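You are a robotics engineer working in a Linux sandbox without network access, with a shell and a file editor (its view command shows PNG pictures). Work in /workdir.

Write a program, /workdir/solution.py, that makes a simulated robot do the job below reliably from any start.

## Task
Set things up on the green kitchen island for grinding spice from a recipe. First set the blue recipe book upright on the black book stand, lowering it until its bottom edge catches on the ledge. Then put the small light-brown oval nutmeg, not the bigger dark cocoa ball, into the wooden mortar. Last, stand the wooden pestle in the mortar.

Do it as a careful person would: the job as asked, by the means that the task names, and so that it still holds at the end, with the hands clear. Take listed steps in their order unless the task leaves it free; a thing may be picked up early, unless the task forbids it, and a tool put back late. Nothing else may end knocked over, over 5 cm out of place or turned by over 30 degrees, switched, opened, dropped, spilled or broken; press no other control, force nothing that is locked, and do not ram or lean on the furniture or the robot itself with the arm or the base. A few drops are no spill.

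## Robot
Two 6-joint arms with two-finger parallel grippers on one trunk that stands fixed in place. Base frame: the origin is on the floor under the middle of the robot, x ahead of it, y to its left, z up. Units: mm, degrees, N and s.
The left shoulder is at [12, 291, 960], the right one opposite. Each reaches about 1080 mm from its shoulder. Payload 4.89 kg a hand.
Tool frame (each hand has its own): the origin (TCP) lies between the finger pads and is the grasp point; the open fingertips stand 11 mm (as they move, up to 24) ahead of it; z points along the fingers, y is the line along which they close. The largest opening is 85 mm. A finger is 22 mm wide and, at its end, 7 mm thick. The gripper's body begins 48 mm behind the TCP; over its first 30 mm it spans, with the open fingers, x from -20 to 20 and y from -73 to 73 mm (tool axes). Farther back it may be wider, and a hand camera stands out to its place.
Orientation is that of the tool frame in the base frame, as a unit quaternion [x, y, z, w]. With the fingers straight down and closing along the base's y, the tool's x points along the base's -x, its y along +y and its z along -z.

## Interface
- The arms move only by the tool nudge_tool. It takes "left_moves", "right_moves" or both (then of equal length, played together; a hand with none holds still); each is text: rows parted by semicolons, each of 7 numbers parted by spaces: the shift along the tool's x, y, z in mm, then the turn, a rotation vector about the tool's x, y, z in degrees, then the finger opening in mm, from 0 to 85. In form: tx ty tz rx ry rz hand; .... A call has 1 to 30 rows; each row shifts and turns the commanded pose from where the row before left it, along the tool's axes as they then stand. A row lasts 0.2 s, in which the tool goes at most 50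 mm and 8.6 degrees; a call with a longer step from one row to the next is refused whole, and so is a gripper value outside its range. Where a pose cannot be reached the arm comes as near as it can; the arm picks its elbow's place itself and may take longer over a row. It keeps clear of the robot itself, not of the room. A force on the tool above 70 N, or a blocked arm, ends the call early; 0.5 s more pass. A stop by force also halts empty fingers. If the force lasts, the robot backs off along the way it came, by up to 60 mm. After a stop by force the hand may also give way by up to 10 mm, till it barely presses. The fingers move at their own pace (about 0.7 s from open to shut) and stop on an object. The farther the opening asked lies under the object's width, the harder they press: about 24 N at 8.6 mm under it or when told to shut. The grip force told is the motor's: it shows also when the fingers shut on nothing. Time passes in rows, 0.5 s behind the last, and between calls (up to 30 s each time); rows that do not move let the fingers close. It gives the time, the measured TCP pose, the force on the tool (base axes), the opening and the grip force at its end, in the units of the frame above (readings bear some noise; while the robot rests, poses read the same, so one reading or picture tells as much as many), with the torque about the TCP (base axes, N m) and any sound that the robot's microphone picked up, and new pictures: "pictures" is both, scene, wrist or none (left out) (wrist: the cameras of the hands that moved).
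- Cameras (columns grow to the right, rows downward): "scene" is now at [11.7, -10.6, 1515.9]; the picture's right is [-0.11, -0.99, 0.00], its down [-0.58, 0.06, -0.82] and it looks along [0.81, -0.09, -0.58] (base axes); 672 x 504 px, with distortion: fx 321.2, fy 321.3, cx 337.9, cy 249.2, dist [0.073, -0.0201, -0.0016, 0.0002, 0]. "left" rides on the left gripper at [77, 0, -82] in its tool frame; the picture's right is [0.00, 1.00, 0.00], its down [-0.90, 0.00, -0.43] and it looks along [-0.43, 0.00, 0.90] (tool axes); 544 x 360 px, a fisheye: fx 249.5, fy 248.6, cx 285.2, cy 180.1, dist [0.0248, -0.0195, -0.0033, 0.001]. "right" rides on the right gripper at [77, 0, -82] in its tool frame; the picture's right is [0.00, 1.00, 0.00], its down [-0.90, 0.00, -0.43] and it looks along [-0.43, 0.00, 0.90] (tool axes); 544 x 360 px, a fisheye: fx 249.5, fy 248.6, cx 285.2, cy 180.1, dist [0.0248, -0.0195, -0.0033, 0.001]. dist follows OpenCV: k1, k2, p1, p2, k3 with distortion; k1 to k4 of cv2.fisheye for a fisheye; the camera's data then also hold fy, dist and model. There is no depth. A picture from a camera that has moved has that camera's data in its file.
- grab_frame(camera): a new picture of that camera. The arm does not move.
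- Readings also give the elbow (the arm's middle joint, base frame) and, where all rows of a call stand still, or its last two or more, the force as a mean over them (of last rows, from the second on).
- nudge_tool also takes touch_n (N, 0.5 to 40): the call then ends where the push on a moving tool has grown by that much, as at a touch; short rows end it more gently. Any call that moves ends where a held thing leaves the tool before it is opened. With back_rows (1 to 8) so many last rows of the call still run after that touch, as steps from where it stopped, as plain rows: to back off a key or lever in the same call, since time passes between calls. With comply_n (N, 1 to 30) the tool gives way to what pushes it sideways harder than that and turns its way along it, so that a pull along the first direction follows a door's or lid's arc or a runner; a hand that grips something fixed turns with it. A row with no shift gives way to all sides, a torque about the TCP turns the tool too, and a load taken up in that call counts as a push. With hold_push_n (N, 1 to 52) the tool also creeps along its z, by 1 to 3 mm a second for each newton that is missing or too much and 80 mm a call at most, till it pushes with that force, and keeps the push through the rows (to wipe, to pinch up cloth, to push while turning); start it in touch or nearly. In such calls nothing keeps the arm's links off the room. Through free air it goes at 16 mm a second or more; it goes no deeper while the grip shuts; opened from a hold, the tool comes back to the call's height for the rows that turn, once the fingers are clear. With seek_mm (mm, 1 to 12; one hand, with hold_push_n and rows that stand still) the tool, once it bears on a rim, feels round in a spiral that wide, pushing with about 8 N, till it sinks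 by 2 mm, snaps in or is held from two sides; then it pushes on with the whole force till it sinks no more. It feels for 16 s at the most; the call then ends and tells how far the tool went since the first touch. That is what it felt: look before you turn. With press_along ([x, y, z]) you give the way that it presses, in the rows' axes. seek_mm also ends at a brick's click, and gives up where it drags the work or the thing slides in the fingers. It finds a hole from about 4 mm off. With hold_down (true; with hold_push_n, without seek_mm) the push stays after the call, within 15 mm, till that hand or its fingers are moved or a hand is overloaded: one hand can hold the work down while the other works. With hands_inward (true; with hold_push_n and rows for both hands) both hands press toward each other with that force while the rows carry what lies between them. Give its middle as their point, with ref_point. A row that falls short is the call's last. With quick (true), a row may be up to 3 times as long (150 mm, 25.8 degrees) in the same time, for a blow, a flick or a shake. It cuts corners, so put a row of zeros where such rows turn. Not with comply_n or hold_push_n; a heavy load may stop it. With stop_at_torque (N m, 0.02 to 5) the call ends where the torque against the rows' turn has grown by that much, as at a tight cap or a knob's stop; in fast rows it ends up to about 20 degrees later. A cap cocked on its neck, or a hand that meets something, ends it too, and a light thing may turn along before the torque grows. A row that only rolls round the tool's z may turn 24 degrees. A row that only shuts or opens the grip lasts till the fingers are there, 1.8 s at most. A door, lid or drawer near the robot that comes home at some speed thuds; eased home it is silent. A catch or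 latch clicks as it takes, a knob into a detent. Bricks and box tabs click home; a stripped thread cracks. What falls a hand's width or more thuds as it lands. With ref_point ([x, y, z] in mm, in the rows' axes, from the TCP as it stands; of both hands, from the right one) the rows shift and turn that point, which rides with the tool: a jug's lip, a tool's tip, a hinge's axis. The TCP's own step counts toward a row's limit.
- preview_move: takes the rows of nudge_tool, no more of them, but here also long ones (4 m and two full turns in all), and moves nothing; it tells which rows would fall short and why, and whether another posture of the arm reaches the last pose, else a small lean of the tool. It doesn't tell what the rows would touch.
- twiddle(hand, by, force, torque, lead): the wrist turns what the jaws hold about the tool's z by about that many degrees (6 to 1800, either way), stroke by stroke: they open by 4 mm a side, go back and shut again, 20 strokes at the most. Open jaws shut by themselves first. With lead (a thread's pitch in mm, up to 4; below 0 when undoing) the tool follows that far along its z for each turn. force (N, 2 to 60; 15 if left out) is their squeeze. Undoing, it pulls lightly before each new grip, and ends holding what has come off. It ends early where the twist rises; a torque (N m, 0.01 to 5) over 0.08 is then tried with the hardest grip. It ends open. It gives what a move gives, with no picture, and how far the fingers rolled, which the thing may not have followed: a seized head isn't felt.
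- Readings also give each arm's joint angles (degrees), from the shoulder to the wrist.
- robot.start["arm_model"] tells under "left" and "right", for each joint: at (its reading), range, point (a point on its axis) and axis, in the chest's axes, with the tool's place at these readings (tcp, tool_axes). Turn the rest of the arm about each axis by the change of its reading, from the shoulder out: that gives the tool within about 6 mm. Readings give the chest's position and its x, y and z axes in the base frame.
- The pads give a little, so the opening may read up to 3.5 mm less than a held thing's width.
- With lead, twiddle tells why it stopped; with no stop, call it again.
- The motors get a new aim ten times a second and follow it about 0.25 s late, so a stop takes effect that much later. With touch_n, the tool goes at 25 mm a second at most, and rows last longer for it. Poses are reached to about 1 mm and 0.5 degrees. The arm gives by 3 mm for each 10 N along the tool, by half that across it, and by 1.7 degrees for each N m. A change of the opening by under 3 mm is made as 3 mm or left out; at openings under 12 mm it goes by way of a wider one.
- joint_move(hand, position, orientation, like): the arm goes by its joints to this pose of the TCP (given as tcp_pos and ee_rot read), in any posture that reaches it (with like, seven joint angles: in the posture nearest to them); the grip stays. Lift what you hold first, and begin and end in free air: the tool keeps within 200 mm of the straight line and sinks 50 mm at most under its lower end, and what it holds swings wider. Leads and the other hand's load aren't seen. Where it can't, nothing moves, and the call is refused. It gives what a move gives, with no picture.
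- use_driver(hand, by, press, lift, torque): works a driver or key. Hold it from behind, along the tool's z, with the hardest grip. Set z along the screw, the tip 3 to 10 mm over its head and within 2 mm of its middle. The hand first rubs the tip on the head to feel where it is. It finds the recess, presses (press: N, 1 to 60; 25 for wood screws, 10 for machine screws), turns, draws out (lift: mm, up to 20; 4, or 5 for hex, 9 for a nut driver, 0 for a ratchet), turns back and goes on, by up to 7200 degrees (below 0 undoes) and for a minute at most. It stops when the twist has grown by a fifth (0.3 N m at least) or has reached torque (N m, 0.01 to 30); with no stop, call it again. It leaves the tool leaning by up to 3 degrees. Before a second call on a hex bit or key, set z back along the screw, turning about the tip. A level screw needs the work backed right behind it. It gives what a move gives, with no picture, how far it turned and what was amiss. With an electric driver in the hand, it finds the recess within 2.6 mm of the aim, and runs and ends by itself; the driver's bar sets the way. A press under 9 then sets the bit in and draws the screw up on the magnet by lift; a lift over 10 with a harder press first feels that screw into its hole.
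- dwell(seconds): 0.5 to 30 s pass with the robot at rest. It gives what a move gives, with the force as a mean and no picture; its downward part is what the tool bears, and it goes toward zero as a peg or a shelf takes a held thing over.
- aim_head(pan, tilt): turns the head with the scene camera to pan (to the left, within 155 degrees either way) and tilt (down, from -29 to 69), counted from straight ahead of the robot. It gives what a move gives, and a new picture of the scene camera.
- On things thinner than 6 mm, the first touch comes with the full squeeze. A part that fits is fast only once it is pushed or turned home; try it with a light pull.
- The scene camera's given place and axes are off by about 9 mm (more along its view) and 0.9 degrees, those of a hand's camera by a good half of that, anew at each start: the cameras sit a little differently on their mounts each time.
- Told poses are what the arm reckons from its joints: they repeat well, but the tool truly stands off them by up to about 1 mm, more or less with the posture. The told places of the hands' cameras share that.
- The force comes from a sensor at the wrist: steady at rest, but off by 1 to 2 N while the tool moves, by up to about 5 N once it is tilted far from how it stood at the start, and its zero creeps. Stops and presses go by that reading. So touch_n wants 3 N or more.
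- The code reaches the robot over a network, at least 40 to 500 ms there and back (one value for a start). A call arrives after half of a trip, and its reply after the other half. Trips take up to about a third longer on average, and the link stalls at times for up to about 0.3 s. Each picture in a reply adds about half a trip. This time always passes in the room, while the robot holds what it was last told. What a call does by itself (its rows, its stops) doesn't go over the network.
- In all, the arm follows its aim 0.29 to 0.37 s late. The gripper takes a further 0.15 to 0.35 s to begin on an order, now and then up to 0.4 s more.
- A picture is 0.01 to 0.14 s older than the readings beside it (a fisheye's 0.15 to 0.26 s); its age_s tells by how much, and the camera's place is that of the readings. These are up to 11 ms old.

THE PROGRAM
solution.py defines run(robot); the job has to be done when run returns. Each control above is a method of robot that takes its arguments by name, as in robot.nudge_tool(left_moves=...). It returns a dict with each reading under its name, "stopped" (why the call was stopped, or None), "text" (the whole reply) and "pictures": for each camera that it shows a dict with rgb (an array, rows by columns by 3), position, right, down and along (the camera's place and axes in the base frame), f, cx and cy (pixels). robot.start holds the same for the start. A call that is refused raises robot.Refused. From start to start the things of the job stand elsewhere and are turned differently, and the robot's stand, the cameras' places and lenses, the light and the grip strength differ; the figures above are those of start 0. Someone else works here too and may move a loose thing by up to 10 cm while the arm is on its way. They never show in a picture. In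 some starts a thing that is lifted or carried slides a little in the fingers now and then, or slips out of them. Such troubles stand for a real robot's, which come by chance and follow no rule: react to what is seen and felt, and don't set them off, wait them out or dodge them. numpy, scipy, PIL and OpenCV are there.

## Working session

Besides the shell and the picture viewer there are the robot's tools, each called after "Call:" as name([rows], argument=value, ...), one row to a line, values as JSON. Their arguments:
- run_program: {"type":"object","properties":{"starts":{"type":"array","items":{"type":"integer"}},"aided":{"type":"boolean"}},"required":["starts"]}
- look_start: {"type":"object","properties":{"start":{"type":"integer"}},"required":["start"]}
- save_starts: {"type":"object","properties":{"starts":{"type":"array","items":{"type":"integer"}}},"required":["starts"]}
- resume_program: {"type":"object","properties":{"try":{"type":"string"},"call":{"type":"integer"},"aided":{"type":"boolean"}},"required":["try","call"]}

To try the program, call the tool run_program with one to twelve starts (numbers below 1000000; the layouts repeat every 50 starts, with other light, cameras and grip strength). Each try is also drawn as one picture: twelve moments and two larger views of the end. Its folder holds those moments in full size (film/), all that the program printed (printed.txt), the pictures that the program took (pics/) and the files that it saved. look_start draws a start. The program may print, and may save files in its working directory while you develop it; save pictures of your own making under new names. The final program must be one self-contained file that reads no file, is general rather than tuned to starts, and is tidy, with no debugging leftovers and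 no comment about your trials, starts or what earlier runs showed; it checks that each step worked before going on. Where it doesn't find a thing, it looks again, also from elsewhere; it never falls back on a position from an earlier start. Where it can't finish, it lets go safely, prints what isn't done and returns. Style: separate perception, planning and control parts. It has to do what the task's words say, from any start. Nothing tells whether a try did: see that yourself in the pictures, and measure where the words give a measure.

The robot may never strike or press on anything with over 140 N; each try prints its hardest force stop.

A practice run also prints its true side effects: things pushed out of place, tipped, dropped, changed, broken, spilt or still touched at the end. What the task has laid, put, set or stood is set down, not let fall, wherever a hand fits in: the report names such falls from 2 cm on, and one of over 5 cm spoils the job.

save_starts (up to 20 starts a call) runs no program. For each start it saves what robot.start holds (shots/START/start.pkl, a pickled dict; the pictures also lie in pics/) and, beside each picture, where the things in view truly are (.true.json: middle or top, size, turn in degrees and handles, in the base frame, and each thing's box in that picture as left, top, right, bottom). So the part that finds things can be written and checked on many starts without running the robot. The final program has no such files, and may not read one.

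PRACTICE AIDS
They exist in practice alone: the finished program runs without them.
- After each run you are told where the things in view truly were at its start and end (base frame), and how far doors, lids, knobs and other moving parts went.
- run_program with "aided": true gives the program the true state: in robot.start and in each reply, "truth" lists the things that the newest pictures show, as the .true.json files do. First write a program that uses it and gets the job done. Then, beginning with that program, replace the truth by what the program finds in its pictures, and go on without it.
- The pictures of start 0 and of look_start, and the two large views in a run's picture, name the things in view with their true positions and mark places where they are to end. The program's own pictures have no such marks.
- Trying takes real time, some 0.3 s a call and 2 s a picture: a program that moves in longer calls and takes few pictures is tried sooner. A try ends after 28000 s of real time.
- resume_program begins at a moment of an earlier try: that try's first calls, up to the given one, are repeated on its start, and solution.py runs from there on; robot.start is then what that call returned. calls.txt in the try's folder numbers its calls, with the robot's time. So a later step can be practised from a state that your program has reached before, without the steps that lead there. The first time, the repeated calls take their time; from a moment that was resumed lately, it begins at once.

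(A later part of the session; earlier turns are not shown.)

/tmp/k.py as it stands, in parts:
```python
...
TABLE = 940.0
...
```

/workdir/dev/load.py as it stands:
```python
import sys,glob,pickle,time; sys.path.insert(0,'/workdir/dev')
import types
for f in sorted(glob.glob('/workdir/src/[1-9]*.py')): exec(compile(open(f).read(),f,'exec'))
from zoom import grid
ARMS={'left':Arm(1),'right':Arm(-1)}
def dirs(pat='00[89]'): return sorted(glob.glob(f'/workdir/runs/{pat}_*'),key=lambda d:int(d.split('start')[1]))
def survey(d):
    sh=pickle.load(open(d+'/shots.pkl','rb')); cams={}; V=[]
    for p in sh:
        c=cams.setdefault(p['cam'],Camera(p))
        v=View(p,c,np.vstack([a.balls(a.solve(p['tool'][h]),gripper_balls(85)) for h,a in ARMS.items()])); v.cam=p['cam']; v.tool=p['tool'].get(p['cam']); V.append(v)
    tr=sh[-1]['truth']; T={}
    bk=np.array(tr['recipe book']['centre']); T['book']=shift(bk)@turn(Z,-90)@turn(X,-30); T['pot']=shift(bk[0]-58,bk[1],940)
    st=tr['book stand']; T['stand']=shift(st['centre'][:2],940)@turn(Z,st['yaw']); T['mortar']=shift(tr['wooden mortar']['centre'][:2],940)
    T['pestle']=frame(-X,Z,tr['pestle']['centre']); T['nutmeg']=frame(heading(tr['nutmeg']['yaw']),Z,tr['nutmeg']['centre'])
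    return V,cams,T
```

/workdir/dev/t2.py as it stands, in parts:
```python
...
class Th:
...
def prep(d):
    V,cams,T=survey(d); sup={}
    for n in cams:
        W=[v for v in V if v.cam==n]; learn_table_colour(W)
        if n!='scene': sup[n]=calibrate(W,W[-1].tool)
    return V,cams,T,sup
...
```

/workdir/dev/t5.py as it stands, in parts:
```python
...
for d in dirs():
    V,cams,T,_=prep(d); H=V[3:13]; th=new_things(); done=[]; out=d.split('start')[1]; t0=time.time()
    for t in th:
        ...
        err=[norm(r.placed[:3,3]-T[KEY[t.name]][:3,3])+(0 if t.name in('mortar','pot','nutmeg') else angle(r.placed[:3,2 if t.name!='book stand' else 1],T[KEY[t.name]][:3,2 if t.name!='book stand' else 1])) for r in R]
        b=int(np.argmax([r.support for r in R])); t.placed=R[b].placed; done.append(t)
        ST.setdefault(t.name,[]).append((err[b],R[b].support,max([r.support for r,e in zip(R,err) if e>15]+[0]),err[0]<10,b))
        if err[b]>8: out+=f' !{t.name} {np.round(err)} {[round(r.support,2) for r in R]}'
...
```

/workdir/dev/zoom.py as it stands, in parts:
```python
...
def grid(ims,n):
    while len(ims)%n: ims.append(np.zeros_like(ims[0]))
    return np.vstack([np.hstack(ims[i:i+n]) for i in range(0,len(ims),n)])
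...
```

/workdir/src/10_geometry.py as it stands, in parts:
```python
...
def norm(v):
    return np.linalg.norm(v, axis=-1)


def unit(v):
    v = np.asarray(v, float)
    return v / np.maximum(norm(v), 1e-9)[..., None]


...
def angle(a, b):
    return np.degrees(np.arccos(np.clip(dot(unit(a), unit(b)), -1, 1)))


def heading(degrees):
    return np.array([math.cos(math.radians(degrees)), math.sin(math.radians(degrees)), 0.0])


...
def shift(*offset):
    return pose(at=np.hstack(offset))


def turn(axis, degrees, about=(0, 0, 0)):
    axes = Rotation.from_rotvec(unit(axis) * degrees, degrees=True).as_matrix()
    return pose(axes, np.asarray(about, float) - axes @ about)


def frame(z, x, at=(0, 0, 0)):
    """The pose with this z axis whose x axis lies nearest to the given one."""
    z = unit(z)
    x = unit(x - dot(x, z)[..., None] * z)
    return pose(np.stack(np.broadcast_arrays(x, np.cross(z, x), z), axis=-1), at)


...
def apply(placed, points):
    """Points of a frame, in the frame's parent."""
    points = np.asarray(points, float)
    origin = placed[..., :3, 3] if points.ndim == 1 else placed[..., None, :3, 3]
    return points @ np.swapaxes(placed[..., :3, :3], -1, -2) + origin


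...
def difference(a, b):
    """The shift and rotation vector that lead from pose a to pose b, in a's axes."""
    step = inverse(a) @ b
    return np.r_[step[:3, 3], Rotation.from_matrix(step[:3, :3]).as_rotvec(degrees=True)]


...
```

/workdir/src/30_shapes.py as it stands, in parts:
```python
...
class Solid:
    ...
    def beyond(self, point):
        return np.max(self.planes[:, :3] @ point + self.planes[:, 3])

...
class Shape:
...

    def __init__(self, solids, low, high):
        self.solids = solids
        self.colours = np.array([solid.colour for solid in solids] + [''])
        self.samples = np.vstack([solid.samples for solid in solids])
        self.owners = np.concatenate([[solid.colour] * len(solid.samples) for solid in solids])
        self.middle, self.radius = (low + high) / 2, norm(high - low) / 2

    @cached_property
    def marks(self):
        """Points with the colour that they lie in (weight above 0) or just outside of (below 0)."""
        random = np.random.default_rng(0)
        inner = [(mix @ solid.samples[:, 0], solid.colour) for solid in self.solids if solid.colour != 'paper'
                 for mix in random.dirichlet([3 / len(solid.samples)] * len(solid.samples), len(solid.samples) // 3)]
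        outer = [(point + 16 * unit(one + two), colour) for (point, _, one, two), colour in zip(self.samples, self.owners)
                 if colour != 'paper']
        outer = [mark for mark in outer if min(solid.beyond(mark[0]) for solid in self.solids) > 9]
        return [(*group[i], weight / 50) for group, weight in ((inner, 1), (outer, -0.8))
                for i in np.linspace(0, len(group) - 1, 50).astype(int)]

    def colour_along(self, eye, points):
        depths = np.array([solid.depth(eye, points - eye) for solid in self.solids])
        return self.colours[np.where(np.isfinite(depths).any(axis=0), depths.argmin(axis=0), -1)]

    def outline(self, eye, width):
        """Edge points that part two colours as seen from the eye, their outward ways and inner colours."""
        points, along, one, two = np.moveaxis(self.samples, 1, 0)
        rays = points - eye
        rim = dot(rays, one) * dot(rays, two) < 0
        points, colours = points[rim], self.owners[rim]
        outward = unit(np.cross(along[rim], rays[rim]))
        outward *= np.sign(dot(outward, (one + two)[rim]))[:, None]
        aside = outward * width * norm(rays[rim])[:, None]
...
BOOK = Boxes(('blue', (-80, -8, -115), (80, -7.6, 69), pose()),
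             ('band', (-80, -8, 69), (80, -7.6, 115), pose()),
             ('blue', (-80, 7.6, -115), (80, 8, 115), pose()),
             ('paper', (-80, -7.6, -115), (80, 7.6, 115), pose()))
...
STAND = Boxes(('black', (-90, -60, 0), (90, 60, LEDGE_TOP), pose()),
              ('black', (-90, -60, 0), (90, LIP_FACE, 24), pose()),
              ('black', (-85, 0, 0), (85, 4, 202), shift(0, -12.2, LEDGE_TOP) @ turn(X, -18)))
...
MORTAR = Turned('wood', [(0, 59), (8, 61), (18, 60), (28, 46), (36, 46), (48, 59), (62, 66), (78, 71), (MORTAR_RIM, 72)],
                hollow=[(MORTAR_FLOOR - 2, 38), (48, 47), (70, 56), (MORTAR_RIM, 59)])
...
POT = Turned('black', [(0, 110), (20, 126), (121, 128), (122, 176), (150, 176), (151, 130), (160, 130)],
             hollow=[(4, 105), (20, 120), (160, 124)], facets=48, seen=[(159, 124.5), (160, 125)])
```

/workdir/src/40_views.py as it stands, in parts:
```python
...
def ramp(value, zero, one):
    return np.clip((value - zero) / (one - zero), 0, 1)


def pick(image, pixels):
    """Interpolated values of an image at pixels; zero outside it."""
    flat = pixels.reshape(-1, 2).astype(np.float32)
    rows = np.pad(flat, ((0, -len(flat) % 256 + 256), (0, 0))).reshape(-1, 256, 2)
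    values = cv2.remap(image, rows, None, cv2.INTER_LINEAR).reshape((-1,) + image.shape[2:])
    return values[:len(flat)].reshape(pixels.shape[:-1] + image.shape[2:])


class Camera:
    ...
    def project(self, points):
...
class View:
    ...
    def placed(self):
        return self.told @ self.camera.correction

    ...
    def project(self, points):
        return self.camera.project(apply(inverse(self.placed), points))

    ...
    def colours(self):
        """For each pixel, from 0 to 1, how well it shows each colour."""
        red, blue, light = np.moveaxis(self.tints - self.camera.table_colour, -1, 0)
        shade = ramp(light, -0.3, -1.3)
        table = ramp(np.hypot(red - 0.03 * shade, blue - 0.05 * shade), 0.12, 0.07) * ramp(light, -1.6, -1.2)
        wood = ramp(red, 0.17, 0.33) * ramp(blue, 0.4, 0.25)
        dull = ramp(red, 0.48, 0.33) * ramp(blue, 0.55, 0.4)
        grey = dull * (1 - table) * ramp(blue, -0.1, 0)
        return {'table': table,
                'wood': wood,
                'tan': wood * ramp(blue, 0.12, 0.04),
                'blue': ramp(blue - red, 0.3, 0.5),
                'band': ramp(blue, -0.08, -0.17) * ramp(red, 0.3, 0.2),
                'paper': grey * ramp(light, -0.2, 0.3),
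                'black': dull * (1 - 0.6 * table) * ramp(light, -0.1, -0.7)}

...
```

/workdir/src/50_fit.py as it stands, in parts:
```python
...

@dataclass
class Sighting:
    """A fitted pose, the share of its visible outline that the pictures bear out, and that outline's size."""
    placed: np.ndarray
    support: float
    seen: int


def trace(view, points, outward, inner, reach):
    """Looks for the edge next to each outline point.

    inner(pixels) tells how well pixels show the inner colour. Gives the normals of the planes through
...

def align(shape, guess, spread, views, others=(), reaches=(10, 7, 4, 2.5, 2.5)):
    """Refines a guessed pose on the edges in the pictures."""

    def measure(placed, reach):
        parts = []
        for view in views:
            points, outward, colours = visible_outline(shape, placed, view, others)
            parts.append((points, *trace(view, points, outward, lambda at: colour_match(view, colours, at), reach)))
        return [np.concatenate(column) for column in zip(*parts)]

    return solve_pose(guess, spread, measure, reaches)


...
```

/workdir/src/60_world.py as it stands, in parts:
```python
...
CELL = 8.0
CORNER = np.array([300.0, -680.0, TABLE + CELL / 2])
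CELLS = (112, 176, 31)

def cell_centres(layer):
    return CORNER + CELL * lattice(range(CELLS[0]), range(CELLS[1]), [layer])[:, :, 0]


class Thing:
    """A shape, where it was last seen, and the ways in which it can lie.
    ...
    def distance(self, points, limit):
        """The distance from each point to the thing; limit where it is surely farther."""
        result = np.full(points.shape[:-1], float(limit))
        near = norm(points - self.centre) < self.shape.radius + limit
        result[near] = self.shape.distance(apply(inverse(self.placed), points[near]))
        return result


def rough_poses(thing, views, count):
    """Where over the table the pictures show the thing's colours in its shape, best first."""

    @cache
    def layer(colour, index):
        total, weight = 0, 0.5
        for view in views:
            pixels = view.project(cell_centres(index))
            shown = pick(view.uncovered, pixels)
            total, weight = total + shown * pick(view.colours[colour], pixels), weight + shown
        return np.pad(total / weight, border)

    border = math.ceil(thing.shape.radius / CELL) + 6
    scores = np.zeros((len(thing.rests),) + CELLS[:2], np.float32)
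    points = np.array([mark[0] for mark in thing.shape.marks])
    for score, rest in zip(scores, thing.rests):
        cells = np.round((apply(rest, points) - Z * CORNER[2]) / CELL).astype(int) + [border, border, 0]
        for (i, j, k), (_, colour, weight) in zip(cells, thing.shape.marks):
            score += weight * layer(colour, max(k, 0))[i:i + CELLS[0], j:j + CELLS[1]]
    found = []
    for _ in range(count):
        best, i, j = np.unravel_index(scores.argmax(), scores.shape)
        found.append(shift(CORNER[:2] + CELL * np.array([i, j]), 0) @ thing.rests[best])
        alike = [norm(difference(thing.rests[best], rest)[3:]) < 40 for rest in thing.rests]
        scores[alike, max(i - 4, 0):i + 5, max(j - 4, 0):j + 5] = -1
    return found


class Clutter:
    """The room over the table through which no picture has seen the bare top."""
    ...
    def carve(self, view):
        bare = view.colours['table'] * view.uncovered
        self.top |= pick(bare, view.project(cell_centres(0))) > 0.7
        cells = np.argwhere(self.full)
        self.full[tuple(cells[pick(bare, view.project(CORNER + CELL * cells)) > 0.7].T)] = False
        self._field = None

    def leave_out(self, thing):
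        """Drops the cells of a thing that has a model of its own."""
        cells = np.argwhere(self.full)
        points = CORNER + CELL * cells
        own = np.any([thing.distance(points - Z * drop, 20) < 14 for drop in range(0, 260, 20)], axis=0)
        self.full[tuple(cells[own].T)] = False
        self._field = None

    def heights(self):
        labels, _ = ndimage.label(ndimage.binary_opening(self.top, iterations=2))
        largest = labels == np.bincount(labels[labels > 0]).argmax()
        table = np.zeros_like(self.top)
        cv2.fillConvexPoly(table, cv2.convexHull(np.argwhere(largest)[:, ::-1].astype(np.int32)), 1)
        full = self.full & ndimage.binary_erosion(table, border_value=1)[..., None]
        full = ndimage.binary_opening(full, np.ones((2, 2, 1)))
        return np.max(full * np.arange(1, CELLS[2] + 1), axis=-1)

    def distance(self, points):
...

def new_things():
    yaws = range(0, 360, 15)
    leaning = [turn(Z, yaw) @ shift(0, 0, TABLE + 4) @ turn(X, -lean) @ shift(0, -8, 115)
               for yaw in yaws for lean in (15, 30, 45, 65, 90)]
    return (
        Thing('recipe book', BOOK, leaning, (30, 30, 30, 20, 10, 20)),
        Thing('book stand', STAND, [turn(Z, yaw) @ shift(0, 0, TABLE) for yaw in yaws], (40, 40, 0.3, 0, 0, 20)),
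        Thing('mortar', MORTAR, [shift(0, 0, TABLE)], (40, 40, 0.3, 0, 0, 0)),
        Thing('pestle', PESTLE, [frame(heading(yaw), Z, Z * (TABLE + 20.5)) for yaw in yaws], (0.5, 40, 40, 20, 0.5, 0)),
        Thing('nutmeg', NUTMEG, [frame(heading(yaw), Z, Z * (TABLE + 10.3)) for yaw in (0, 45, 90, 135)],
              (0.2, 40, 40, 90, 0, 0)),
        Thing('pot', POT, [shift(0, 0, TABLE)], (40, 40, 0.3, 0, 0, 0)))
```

View /workdir/view/a.png

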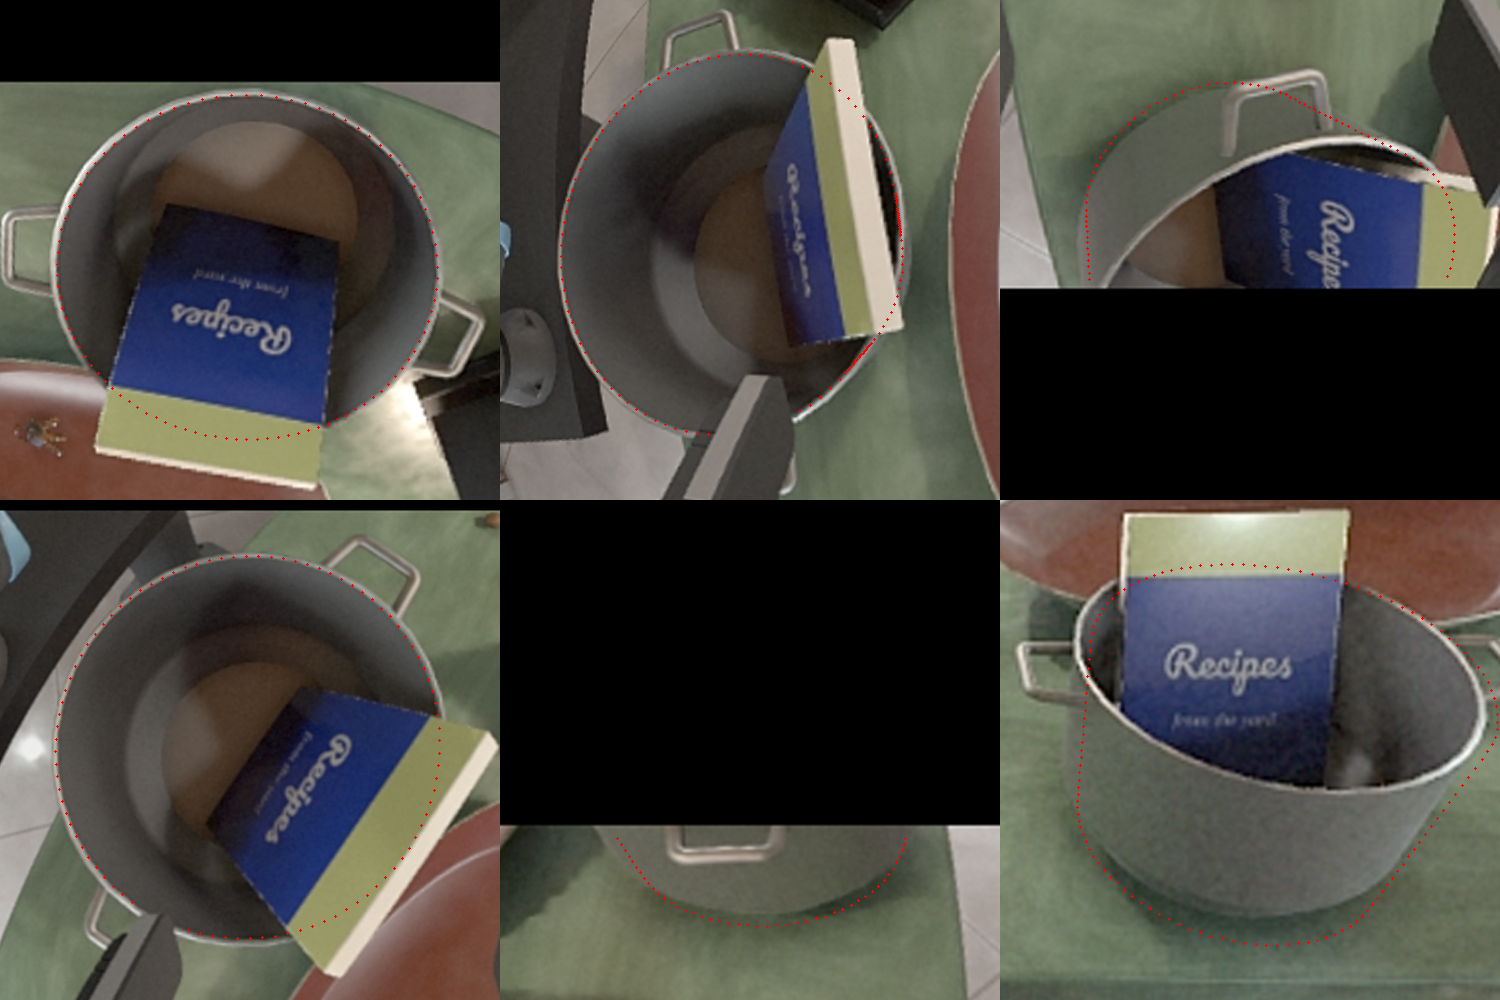

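```bash
cd /workdir && sed -i 's|border = math.ceil(thing.shape.radius / CELL) + 6|border = math.ceil(2 * thing.shape.radius / CELL) + 4|' src/60_world.py && cd dev && python3 t5.py
```

```text
0 !nutmeg [519. 523. 521. 522.] [0.58, 0.57, 0.56, 0.63] !pot [394. 423. 430. 725.] [0.06, 0.09, 0.09, 0.12] 5.8 1.2; 1 !nutmeg [449. 447. 448. 459.] [0.6, 0.56, 0.59, 0.0] !pot [675. 419. 249. 713.] [0.12, 0.07, 0.09, 0.05] 5.1 1.1; 2 !nutmeg [224. 234. 417. 228.] [0.91, 1.0, 0.58, 0.0] !pot [729. 379. 691. 762.] [0.11, 0.08, 0.06, 0.06] 6.0 1.1; 3 !nutmeg [424. 427. 425. 427.] [0.57, 0.56, 0.55, 0.57] !pot [376. 325. 676. 327.] [0.09, 0.07, 0.1, 0.09] 5.1 1.1; 4 !pestle [499. 447. 487. 492.] [0.44, 0.38, 0.38, 0.41] 4.7 1.1; 5 !pot [678. 385. 251. 638.] [0.09, 0.08, 0.1, 0.06] 5.9 1.2; 6 !pot [681. 655. 737. 237.] [0.11, 0.07, 0.09, 0.1] 4.9 1.1; 7 !nutmeg [  1. 487. 244. 486.] [0.94, 0.73, 1.0, 0.74] 4.7 1.0; 8 !nutmeg [414. 409. 408.   1.] [0.0, 0.0, 0.89, 0.87] !pot [675. 233. 717. 636.] [0.11, 0.09, 0.05, 0.03] 4.7 1.5; 9 !pestle [492. 441. 472. 489.] [0.34, 0.29, 0.29, 0.33] 5.6 1.1; 10 !pot [664. 662. 721. 154.] [0.06, 0.12, 0.08, 0.11] 4.6 1.0; 11 5.5 1.4; 12 !pestle [445. 451. 470. 495.] [0.38, 0.33, 0.34, 0.39] !nutmeg [366. 452. 369. 581.] [0.61, 0.66, 0.67, 0.45] 4.9 1.4; 13 !nutmeg [466. 470. 469. 467.] [0.53, 0.62, 0.65, 0.63] !pot [724. 775. 682. 277.] [0.09, 0.07, 0.04, 0.09] 4.5 1.1; 14 !nutmeg [377. 379. 452. 183.] [0.61, 0.6, 0.64, 0.08] !pot [712. 713. 692. 760.] [0.09, 0.11, 0.06, 0.08] 5.2 1.1; 15 !pot [615. 616. 182. 416.] [0.08, 0.11, 0.09, 0.06] 4.9 0.7; 16 !nutmeg [495. 490. 493. 487.] [0.61, 0.64, 0.64, 0.57] !pot [448. 694. 283. 411.] [0.11, 0.07, 0.13, 0.12] 4.6 1.2; 17 4.8 1.0; 18 !nutmeg [410. 266. 410. 411.] [0.5, 1.0, 0.51, 0.51] !pot [663. 697.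 153. 206.] [0.12, 0.07, 0.08, 0.09] 4.9 0.8; 19 !nutmeg [490. 493. 491. 469.] [0.56, 0.58, 0.61, 0.67] !pot [420. 709. 399. 403.] [0.07, 0.1, 0.07, 0.08] 5.0 1.0; 20 5.1 1.0; 21 !pot [367. 327. 676. 362.] [0.09, 0.09, 0.1, 0.12] 4.8 0.8; 23 !pot [678. 270. 249. 720.] [0.1, 0.07, 0.08, 0.08] 5.0 1.0; 24 !pot [722. 705. 726. 252.] [0.08, 0.06, 0.12, 0.11] 4.6 0.9; 
recipe book err 2.6 5.3 minsup 0.34 wrongsup 0.37 first 0.83
book stand err 1.8 3.7 minsup 0.63 wrongsup 0.46 first 1.0
mortar err 1.4 2.9 minsup 0.71 wrongsup 0.43 first 1.0
pestle err 64.1 499.1 minsup 0.34 wrongsup 0.52 first 0.75
nutmeg err 200.7 522.1 minsup 0.57 wrongsup 1.0 first 0.21
pot err 439.8 728.9 minsup 0.09 wrongsup 0.15 first 0.04
```

```bash
cd /workdir && python3 - <<'E'
p='src/30_shapes.py'; s=open(p).read()
a=s.index("    @cached_property\n    def marks"); b=s.index("    def colour_along")
s=s[:a]+'''    @cached_property
    def marks(self):
        """Points in the thing and just outside it, each with a colour that speaks for or against it."""
        random = np.random.default_rng(0)
        inner, outer = [], []
        for solid in (solid for solid in self.solids if solid.colour != 'paper'):
            points, _, one, two = np.moveaxis(solid.samples, 1, 0)
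            deeper = points + (points.mean(axis=0) - points) * random.uniform(0.1, 0.6, (len(points), 1))
            inner += [(point, solid.colour) for point in deeper]
            outer += [(point, solid.colour) for point in points + 16 * unit(one + two)
                      if min(other.beyond(point) for other in self.solids) > 9]
        inner, outer = ([group[i] for i in random.permutation(len(group))[:50]] for group in (inner, outer))
        return ([(point, colour, 1 / len(inner)) for point, colour in inner]
                + [(point, colour, -0.5 / len(outer)) for point, colour in outer]
                + [(point, 'table', 0.3 / len(outer)) for point, _ in outer])

'''+s[b:]
open(p,'w').write(s)
p='src/40_views.py'; s=open(p).read()
s=s.replace("wood = ramp(red, 0.17, 0.33) * ramp(blue, 0.4, 0.25)","wood = ramp(red, 0.17, 0.33) * ramp(blue, 0.4, 0.25) * ramp(blue, -0.6, -0.4)")
s=s.replace("'tan': wood * ramp(blue, 0.12, 0.04),","'tan': wood * ramp(blue, 0.12, 0.04) * ramp(blue, -0.35, -0.2),")
open(p,'w').write(s)
p='dev/t5.py'; s=open(p).read()
s=s.replace("th=new_things(); done","th=new_things(); th=th[-1:]+th[:-1]; done").replace("np.argmax([r.support for r in R])","np.argmax([r.support*r.seen/(r.seen+30) for r in R])").replace("max([r.support for r,e","max([r.support*r.seen/(r.seen+30) for r,e")
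open(p,'w').write(s)
E
cd dev && python3 t5.py
```

```text
0 !pot [383. 432. 380. 360.] [0.09, 0.09, 0.09, 0.09] 6.5 0.9; 1 !pot [435. 400. 379. 459.] [0.09, 0.07, 0.12, 0.11] !pestle [185. 412. 384. 502.] [0.48, 0.41, 0.43, 0.39] 6.8 0.9; 2 !pot [348. 374. 312. 401.] [0.07, 0.09, 0.06, 0.08] 6.1 0.8; 3 !pot [360. 380. 326. 345.] [0.11, 0.09, 0.11, 0.1] 6.9 0.8; 4 !pot [413. 378. 694. 446.] [0.12, 0.12, 0.08, 0.13] !pestle [499. 483. 452. 184.] [0.49, 0.42, 0.39, 0.49] 6.7 1.1; 5 !pot [318. 399. 363. 323.] [0.09, 0.1, 0.09, 0.1] 6.8 0.9; 6 !pot [315. 340. 689. 662.] [0.08, 0.09, 0.1, 0.06] !recipe book [  8.  62.  55. 101.] [0.36, 0.09, 0.18, 0.08] !book stand [ 46. 183. 132.  42.] [0.18, 0.18, 0.2, 0.22] 7.1 1.1; 7 !book stand [128. 123.  64. 117.] [0.17, 0.16, 0.17, 0.13] 6.6 0.8; 8 !pot [428. 392. 470. 450.] [0.11, 0.1, 0.11, 0.09] 7.0 1.0; 9 !pot [436. 385. 470. 472.] [0.11, 0.11, 0.12, 0.12] !pestle [494. 468. 445. 182.] [0.4, 0.34, 0.34, 0.47] 7.3 1.1; 10 !pot [368. 388. 115. 671.] [0.07, 0.12, 0.09, 0.07] 7.7 1.0; 11 !pot [367. 308.  23. 328.] [0.1, 0.1, 0.15, 0.11] !pestle [496. 183. 466. 456.] [0.39, 0.48, 0.32, 0.32] 7.4 1.1; 12 !pot [421. 339. 689. 403.] [0.09, 0.09, 0.08, 0.12] !recipe book [27. 58. 52. 39.] [0.32, 0.19, 0.11, 0.09] !pestle [470. 493. 451. 182.] [0.41, 0.45, 0.4, 0.52] 6.5 1.1; 13 !pot [408. 372. 421. 340.] [0.09, 0.08, 0.09, 0.08] !recipe book [10. 90. 81. 20.] [0.5, 0.11, 0.08, 0.14] 7.0 0.9; 14 !pot [392. 714. 373. 335.] [0.07, 0.09, 0.09, 0.1] 6.7 0.9; 15 !pot [351. 406. 400. 133.] [0.09, 0.06, 0.1, 0.07] 7.1 0.9; 16 !pot [380. 448. 416. 402.] [0.19, 0.12, 0.18, 0.13] !recipe book [30.  8. 95. 49.] [0.27, 0.29, 0.09, 0.12] !pestle [184. 449. 470. 310.] [0.49, 0.35, 0.33, 0.43] !nutmeg [490. 495. 377. 493.] [0.65, 0.61, 0.0, 0.64] 6.6 0.9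; 17 6.7 0.9; 18 !pot [148. 383. 339. 142.] [0.07, 0.1, 0.08, 0.09] !pestle [417. 501. 384. 183.] [0.37, 0.36, 0.41, 0.42] 7.0 0.8; 19 !pot [447. 386. 382. 423.] [0.09, 0.13, 0.09, 0.1] !nutmeg [492. 493. 492. 384.] [0.61, 0.59, 0.59, 0.0] 6.6 1.0; 20 !recipe book [19. 97. 59. 30.] [0.3, 0.1, 0.1, 0.17] 6.1 0.9; 21 !pot [367. 331. 387. 328.] [0.12, 0.09, 0.1, 0.12] !recipe book [19. 59. 22. 86.] [0.3, 0.12, 0.17, 0.11] !pestle [184. 502. 416. 457.] [0.44, 0.46, 0.42, 0.38] 6.8 0.9; 23 !pot [223. 259. 317. 252.] [0.12, 0.09, 0.08, 0.11] !recipe book [ 22.  62. 101. 101.] [0.49, 0.14, 0.16, 0.11] !pestle [412. 185. 385. 500.] [0.43, 0.45, 0.51, 0.4] 6.9 0.9; 24 !pot [405. 359. 722. 357.] [0.09, 0.08, 0.08, 0.08] !recipe book [ 9.  2. 98. 92.] [0.49, 0.48, 0.09, 0.08] 6.7 1.0; 
pot err 334.0 689.0 minsup 0.09 wrongsup 0.18 first 0.04
recipe book err 6.8 27.1 minsup 0.29 wrongsup 0.47 first 0.58
book stand err 8.7 127.8 minsup 0.17 wrongsup 0.47 first 0.92
mortar err 1.5 3.4 minsup 0.66 wrongsup 0.29 first 1.0
pestle err 105.0 502.5 minsup 0.42 wrongsup 0.51 first 0.0
nutmeg err 42.3 492.0 minsup 0.61 wrongsup 0.6 first 0.58
```

View /workdir/view/a.png

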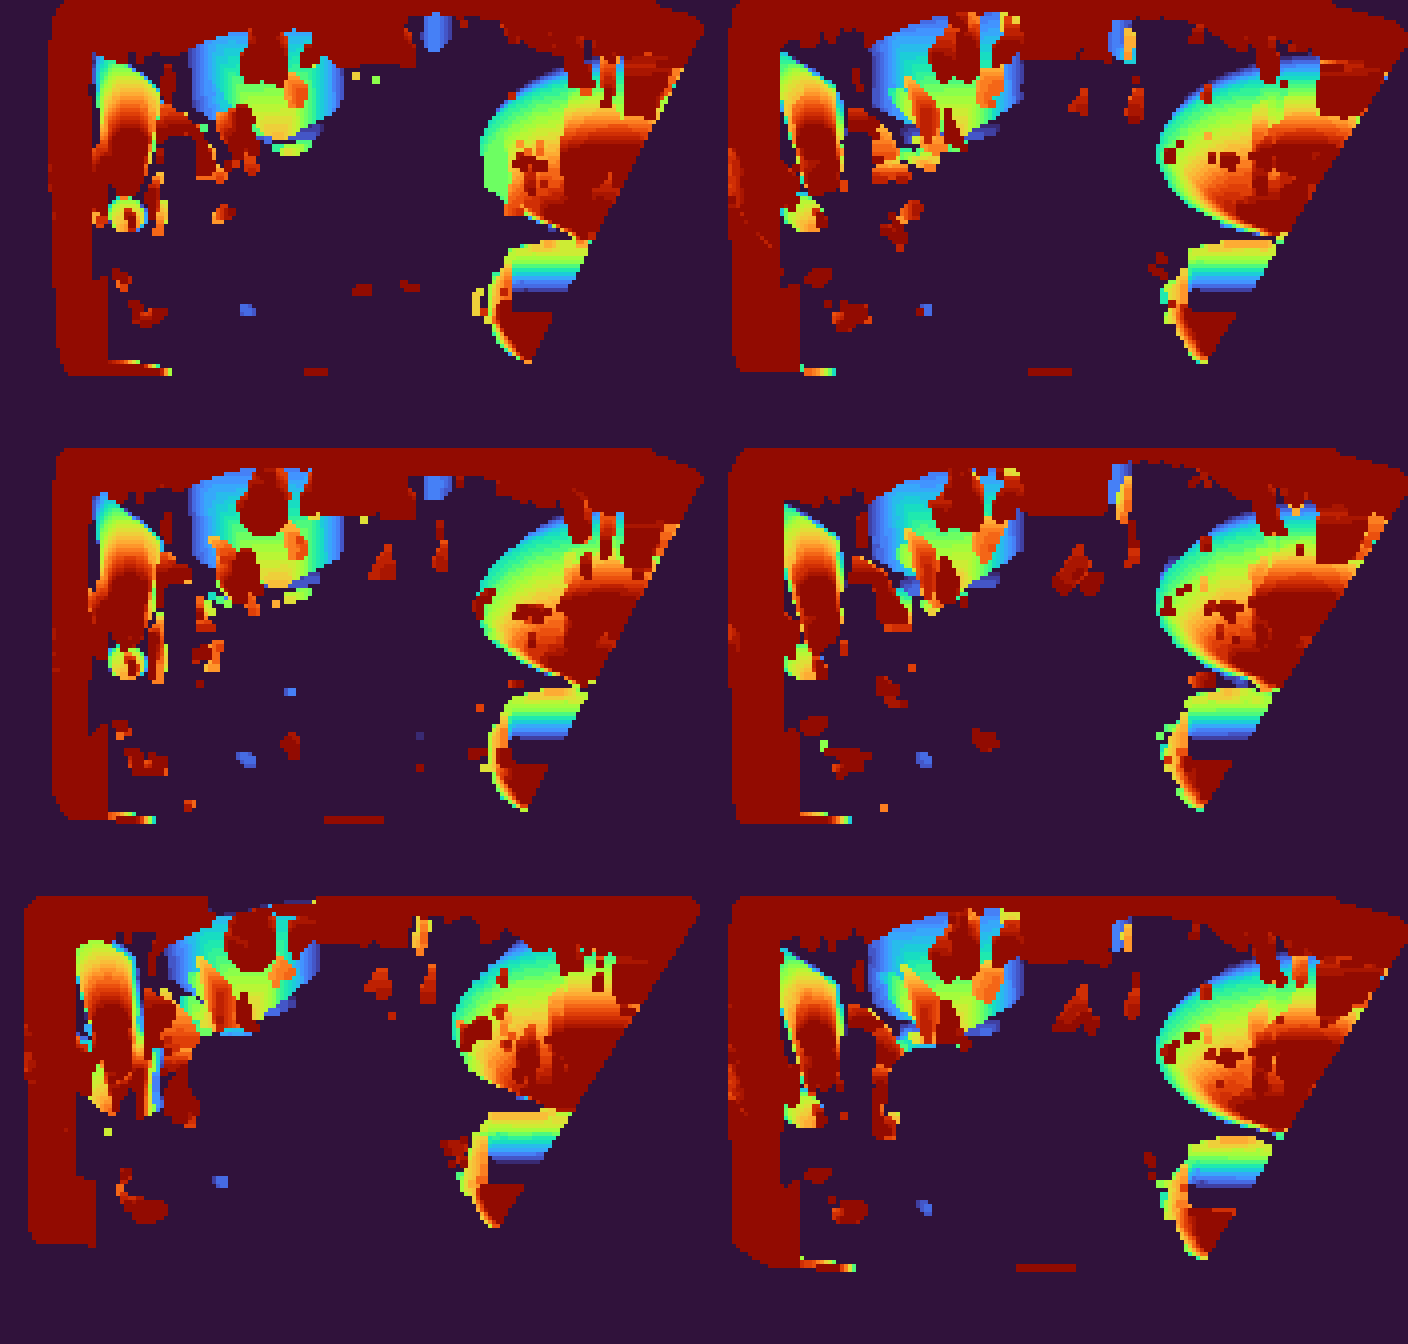

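```bash
cd /workdir && python3 - <<'E'
p='src/30_shapes.py'; s=open(p).read()
s=s.replace("""        return ([(point, colour, 1 / len(inner)) for point, colour in inner]
                + [(point, colour, -0.5 / len(outer)) for point, colour in outer]
                + [(point, 'table', 0.3 / len(outer)) for point, _ in outer])
""","""        return [(point, colour, weight / len(group))
                for group, own, bare in ((inner, 1, -0.3), (outer, -0.5, 0.5)) for point, colour in group
                for colour, weight in ((colour, own), ('table', bare))]
""")
open(p,'w').write(s)
p='src/60_world.py'; s=open(p).read()
s=s.replace("""        total, weight = 0, 0.5
        for view in views:
            pixels = view.project(cell_centres(index))
            shown = pick(view.uncovered, pixels)
            total, weight = total + shown * pick(view.colours[colour], pixels), weight + shown
        return np.pad(total / weight, border)
""","""        \"\"\"How well a layer of cells shows a colour: in any view for the table, else in the near ones.\"\"\"
        cells = cell_centres(index)
        pixels = [view.project(cells) for view in views]
        shown = np.array([pick(view.uncovered, at) for view, at in zip(views, pixels)])
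        match = shown * [pick(view.colours[colour], at) for view, at in zip(views, pixels)]
        near = np.array([(450 / np.maximum(norm(cells - view.eye), 350)) ** 3 for view in views])
        mean = np.sum(near * match, axis=0) / (np.sum(near * shown, axis=0) + 0.3)
        return np.pad(match.max(axis=0) if colour == 'table' else mean, border)
""")
s=s.replace("CELLS = (112, 176, 31)","CELLS = (112, 176, 20)")
s=s.replace("""        labels, _ = ndimage.label(ndimage.binary_opening(self.top, iterations=2))
        largest = labels == np.bincount(labels[labels > 0]).argmax()
        table = np.zeros_like(self.top)
        cv2.fillConvexPoly(table, cv2.convexHull(np.argwhere(largest)[:, ::-1].astype(np.int32)), 1)
        full = self.full & ndimage.binary_erosion(table, border_value=1)[..., None]
        full = ndimage.binary_opening(full, np.ones((2, 2, 1)))
        return np.max(full * np.arange(1, CELLS[2] + 1), axis=-1)
""","""        \"\"\"How many cells high the clutter stands on each spot of the table.\"\"\"
        seen = np.argwhere(ndimage.binary_opening(self.top, iterations=2))[:, ::-1].astype(np.int32)
        table = cv2.fillConvexPoly(np.zeros_like(self.top), cv2.convexHull(seen), 1)
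        full = self.full & ndimage.binary_erosion(table, iterations=2, border_value=1)[..., None]
        standing = ndimage.binary_opening(full[..., :5].any(axis=-1), np.ones((2, 2)))
        full &= ndimage.binary_dilation(standing, iterations=3)[..., None]
        labels, _ = ndimage.label(full)
        full &= np.isin(labels, labels[..., :5][standing])
        return np.max(full * np.arange(1, CELLS[2] + 1), axis=-1)
""")
s=s.replace("    found = []\n    for _ in range(count):","    rough_poses.scores = scores.max(0)\n    found = []\n    for _ in range(count):")
open(p,'w').write(s)
E
cat > dev/t6.py <<'E'
from t2 import *
ims=[]
for k in (4,12):
    V,cams,T,_=prep(dirs()[k]); H=V[3:13]
    for t,key in zip(new_things(),('book','stand','mortar','pestle','nutmeg','pot')):
        g=rough_poses(t,H,1)[0]; S=rough_poses.scores; ij=np.round((T[key][:2,3]-CORNER[:2])/CELL).astype(int)
        r=align(t.shape,T[key],t.spread,H,[Th(s,T[n]) for n,s in (('book',BOOK),('pot',POT),('mortar',MORTAR),('stand',STAND)) if n!=key])
        print(key,'max',S.max().round(2),'true',S[ij[0]-1:ij[0]+2,ij[1]-1:ij[1]+2].max().round(2),'sup',round(r.support,2),r.seen,difference(T[key],r.placed).round(1))
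        ims.append(cv2.resize(cv2.applyColorMap((S.clip(0,1.2)*210).astype(np.uint8)[::-1,::-1],cv2.COLORMAP_TURBO),None,fx=2,fy=2,interpolation=cv2.INTER_NEAREST))
cv2.imwrite('/workdir/view/a.png',grid(ims,3))
E
cd dev; python3 t6.py
```

```text
book max 0.7 true 0.65 sup 0.65 815 [ 2.7  0.8  1.3  1.1 -0.2 -0.2]
stand max 0.83 true 0.83 sup 0.65 1019 [ 0.2 -0.1 -0.  -0.  -0.  -0.1]
mortar max 1.04 true 1.04 sup 0.71 712 [ 1.1  0.9 -0.1 -0.  -0.   0. ]
pestle max 1.04 true 1.04 sup 0.85 339 [-0.1  2.1 -0.5  0.8 -0.2 -0. ]
nutmeg max 1.1 true 1.07 sup 0.9 396 [-0.   0.  -1.2 -2.1  0.   0. ]
pot max 0.69 true 0.68 sup 0.73 366 [ 1.7 -1.8  0.1  0.  -0.   0. ]
book max 0.71 true 0.65 sup 0.69 783 [ 0.8  1.  -1.   0.7 -0.2 -0.3]
stand max 0.92 true 0.92 sup 0.68 1076 [-0.2  3.5  0.2  0.   0.  -0.2]
mortar max 1.07 true 1.07 sup 0.82 711 [-0.1 -1.9  0.  -0.   0.  -0. ]
pestle max 1.02 true 1.02 sup 0.9 346 [-0.2 -3.4  0.8  0.5 -0.1  0. ]
nutmeg max 1.07 true 0.92 sup 0.85 345 [ 0.   0.3  2.5  6.3 -0.   0. ]
pot max 0.66 true 0.63 sup 0.69 361 [-0.3 -0.6  0.1  0.  -0.  -0. ]
```

View /workdir/view/a.png

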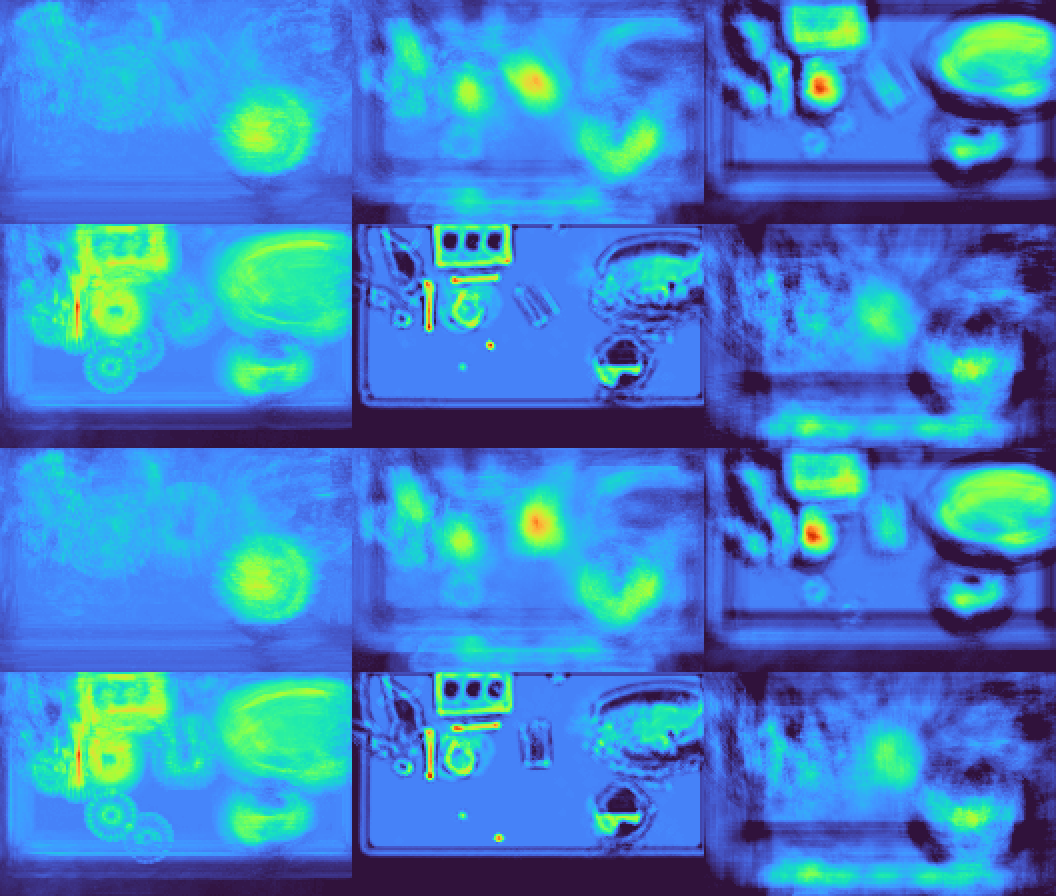

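```bash
cd /workdir && python3 - <<'E'
p='src/60_world.py'; s=open(p).read()
s=s.replace("    rough_poses.scores = scores.max(0)\n","    scores[:, ~allowed] = -1\n")
s=s.replace("def rough_poses(thing, views, count):","def rough_poses(thing, views, allowed, count):")
s=s.replace('''    def heights(self):
        """How many cells high the clutter stands on each spot of the table."""
        seen = np.argwhere(ndimage.binary_opening(self.top, iterations=2))[:, ::-1].astype(np.int32)
        table = cv2.fillConvexPoly(np.zeros_like(self.top), cv2.convexHull(seen), 1)
        full = self.full & ndimage.binary_erosion(table, iterations=2, border_value=1)[..., None]
''','''    def table(self):
        """The spots that belong to the table top."""
        seen = np.argwhere(ndimage.binary_opening(self.top, iterations=2))[:, ::-1].astype(np.int32)
        corners = cv2.boxPoints(cv2.minAreaRect(seen)).round().astype(np.int32)
        return cv2.fillConvexPoly(np.zeros_like(self.top), corners, 1) > 0

    def heights(self):
        """How many cells high the clutter stands on each spot of the table."""
        full = self.full & ndimage.binary_erosion(self.table(), iterations=2, border_value=1)[..., None]
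''')
a=s.index("def new_things")
s=s[:a]+'''class World:
    """All that is known of the things and of the clutter round them."""

    def __init__(self):
        yaws = range(0, 360, 15)
        on_table = shift(0, 0, TABLE)
        leaning = [turn(Z, yaw) @ shift(0, 0, TABLE + 4) @ turn(X, -lean) @ shift(0, -8, 115)
                   for yaw in yaws for lean in (15, 30, 45, 65, 90)]
        self.book = Thing('recipe book', BOOK, leaning, (30, 30, 30, 20, 10, 20))
        self.stand = Thing('book stand', STAND, [turn(Z, yaw) @ on_table for yaw in yaws], (40, 40, 0.3, 0, 0, 20))
        self.mortar = Thing('mortar', MORTAR, [on_table], (40, 40, 0.3, 0, 0, 0))
        self.pot = Thing('pot', POT, [on_table], (40, 40, 0.3, 0, 0, 0))
        self.pestle = Thing('pestle', PESTLE, [frame(heading(yaw), Z, Z * (TABLE + 20.5)) for yaw in yaws],
                            (0.5, 40, 40, 20, 0.5, 0))
        self.nutmeg = Thing('nutmeg', NUTMEG, [frame(heading(yaw), Z, Z * (TABLE + 10.3)) for yaw in range(0, 180, 45)],
                            (0.2, 40, 40, 90, 0, 0))
        self.things = (self.mortar, self.stand, self.pot, self.book, self.pestle, self.nutmeg)
        self.clutter = Clutter()

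    def known(self, *but):
        return [thing for thing in self.things if thing.placed is not None and thing not in but]

    def fit(self, thing, guess, views, spread=None, reaches=FAR_REACHES):
        nearest = sorted(views, key=lambda view: norm(view.eye - apply(guess, thing.shape.middle)))[:6]
        return align(thing.shape, guess, thing.spread if spread is None else spread, nearest,
                     self.known(thing, self.nutmeg), reaches)

    def search(self, thing, views):
        """The best sighting of the thing anywhere on the table."""
        allowed = self.clutter.table()
        for other in self.known(thing, *((self.pot, self.stand) if thing is self.book else ())):
            allowed &= other.distance(cell_centres(1), 10) > 5
        rough = [self.fit(thing, guess, views, reaches=FAR_REACHES[:4]) for guess in rough_poses(thing, views, allowed, 8)]
        rough.sort(key=lambda sighting: -sighting.rating)
        return max((self.fit(thing, sighting.placed, views) for sighting in rough[:2]), key=lambda fine: fine.rating)


'''
open(p,'w').write(s)
p='src/50_fit.py'; s=open(p).read()
s=s.replace("    seen: int\n","    seen: int\n\n    @property\n    def rating(self):\n        return self.support * self.seen / (self.seen + 20)\n")
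s=s.replace("others=(), reaches=(10, 7, 4, 2.5, 2.5)):","others, reaches):").replace("@dataclass\nclass Sighting","FAR_REACHES = (16, 12, 8, 4, 2.5, 2.5)\n\n\n@dataclass\nclass Sighting")
open(p,'w').write(s)
E
cat > dev/t5.py <<'E'
from t2 import *
np.set_printoptions(suppress=True,linewidth=170)
ims=[]; KEY=dict(zip(('recipe book','book stand','mortar','pestle','nutmeg','pot'),('book','stand','mortar','pestle','nutmeg','pot'))); ST={}
for d in dirs():
    V,cams,T,_=prep(d); H=V[3:13]; w=World(); out=d.split('start')[1]; t0=time.time()
    for v in H: w.clutter.carve(v)
    for t in w.things:
        r=w.search(t,H); t.placed=r.placed
    for t in w.things:
        r=w.fit(t,t.placed,H); t.placed=r.placed; k=KEY[t.name]; ax=1 if k=='stand' else 2
        err=norm(r.placed[:3,3]-T[k][:3,3])+(0 if k in('mortar','pot','nutmeg') else angle(r.placed[:3,ax],T[k][:3,ax]))
        ST.setdefault(k,[]).append((err,r.rating))
        if err>8: out+=f' !{k} {err:.0f} {r.rating:.2f}'
    for t in w.things: w.clutter.leave_out(t)
    print(out,round(time.time()-t0,1),end='; ')
    pickle.dump(dict(placed=[t.placed for t in w.things],full=w.clutter.full,top=w.clutter.top),open(d+'/world.pkl','wb'))
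    im=cv2.applyColorMap((w.clutter.heights()*12).astype(np.uint8)[::-1,::-1],cv2.COLORMAP_TURBO); ims.append(cv2.resize(im,None,fx=3,fy=3,interpolation=cv2.INTER_NEAREST))
print()
for k,a in ST.items(): a=np.array(a,float); print(k,'err',a[:,0].mean().round(1),a[:,0].max().round(1),'rating',a[:,1].min().round(2),a[:,1].mean().round(2))
cv2.imwrite('/workdir/view/a.png',grid(ims[::3],3))
E
cd dev; python3 t5.py
```

```text
0 9.9; 1 10.0; 2 9.5; 3 9.6; 4 9.4; 5 9.4; 6 9.1; 7 9.1; 8 9.0; 9 8.1; 10 9.0; 11 9.0; 12 8.7; 13 8.8; 14 7.7; 15 8.6; 16 9.6; 17 9.9; 18 10.2; 19 8.9; 20 9.3; 21 9.7; 23 9.4; 24 8.9; 
mortar err 1.6 2.9 rating 0.69 0.82
stand err 1.8 3.1 rating 0.63 0.74
pot err 1.2 2.5 rating 0.66 0.8
book err 2.4 4.4 rating 0.65 0.72
pestle err 2.5 4.2 rating 0.67 0.84
nutmeg err 1.5 3.2 rating 0.65 0.85
```

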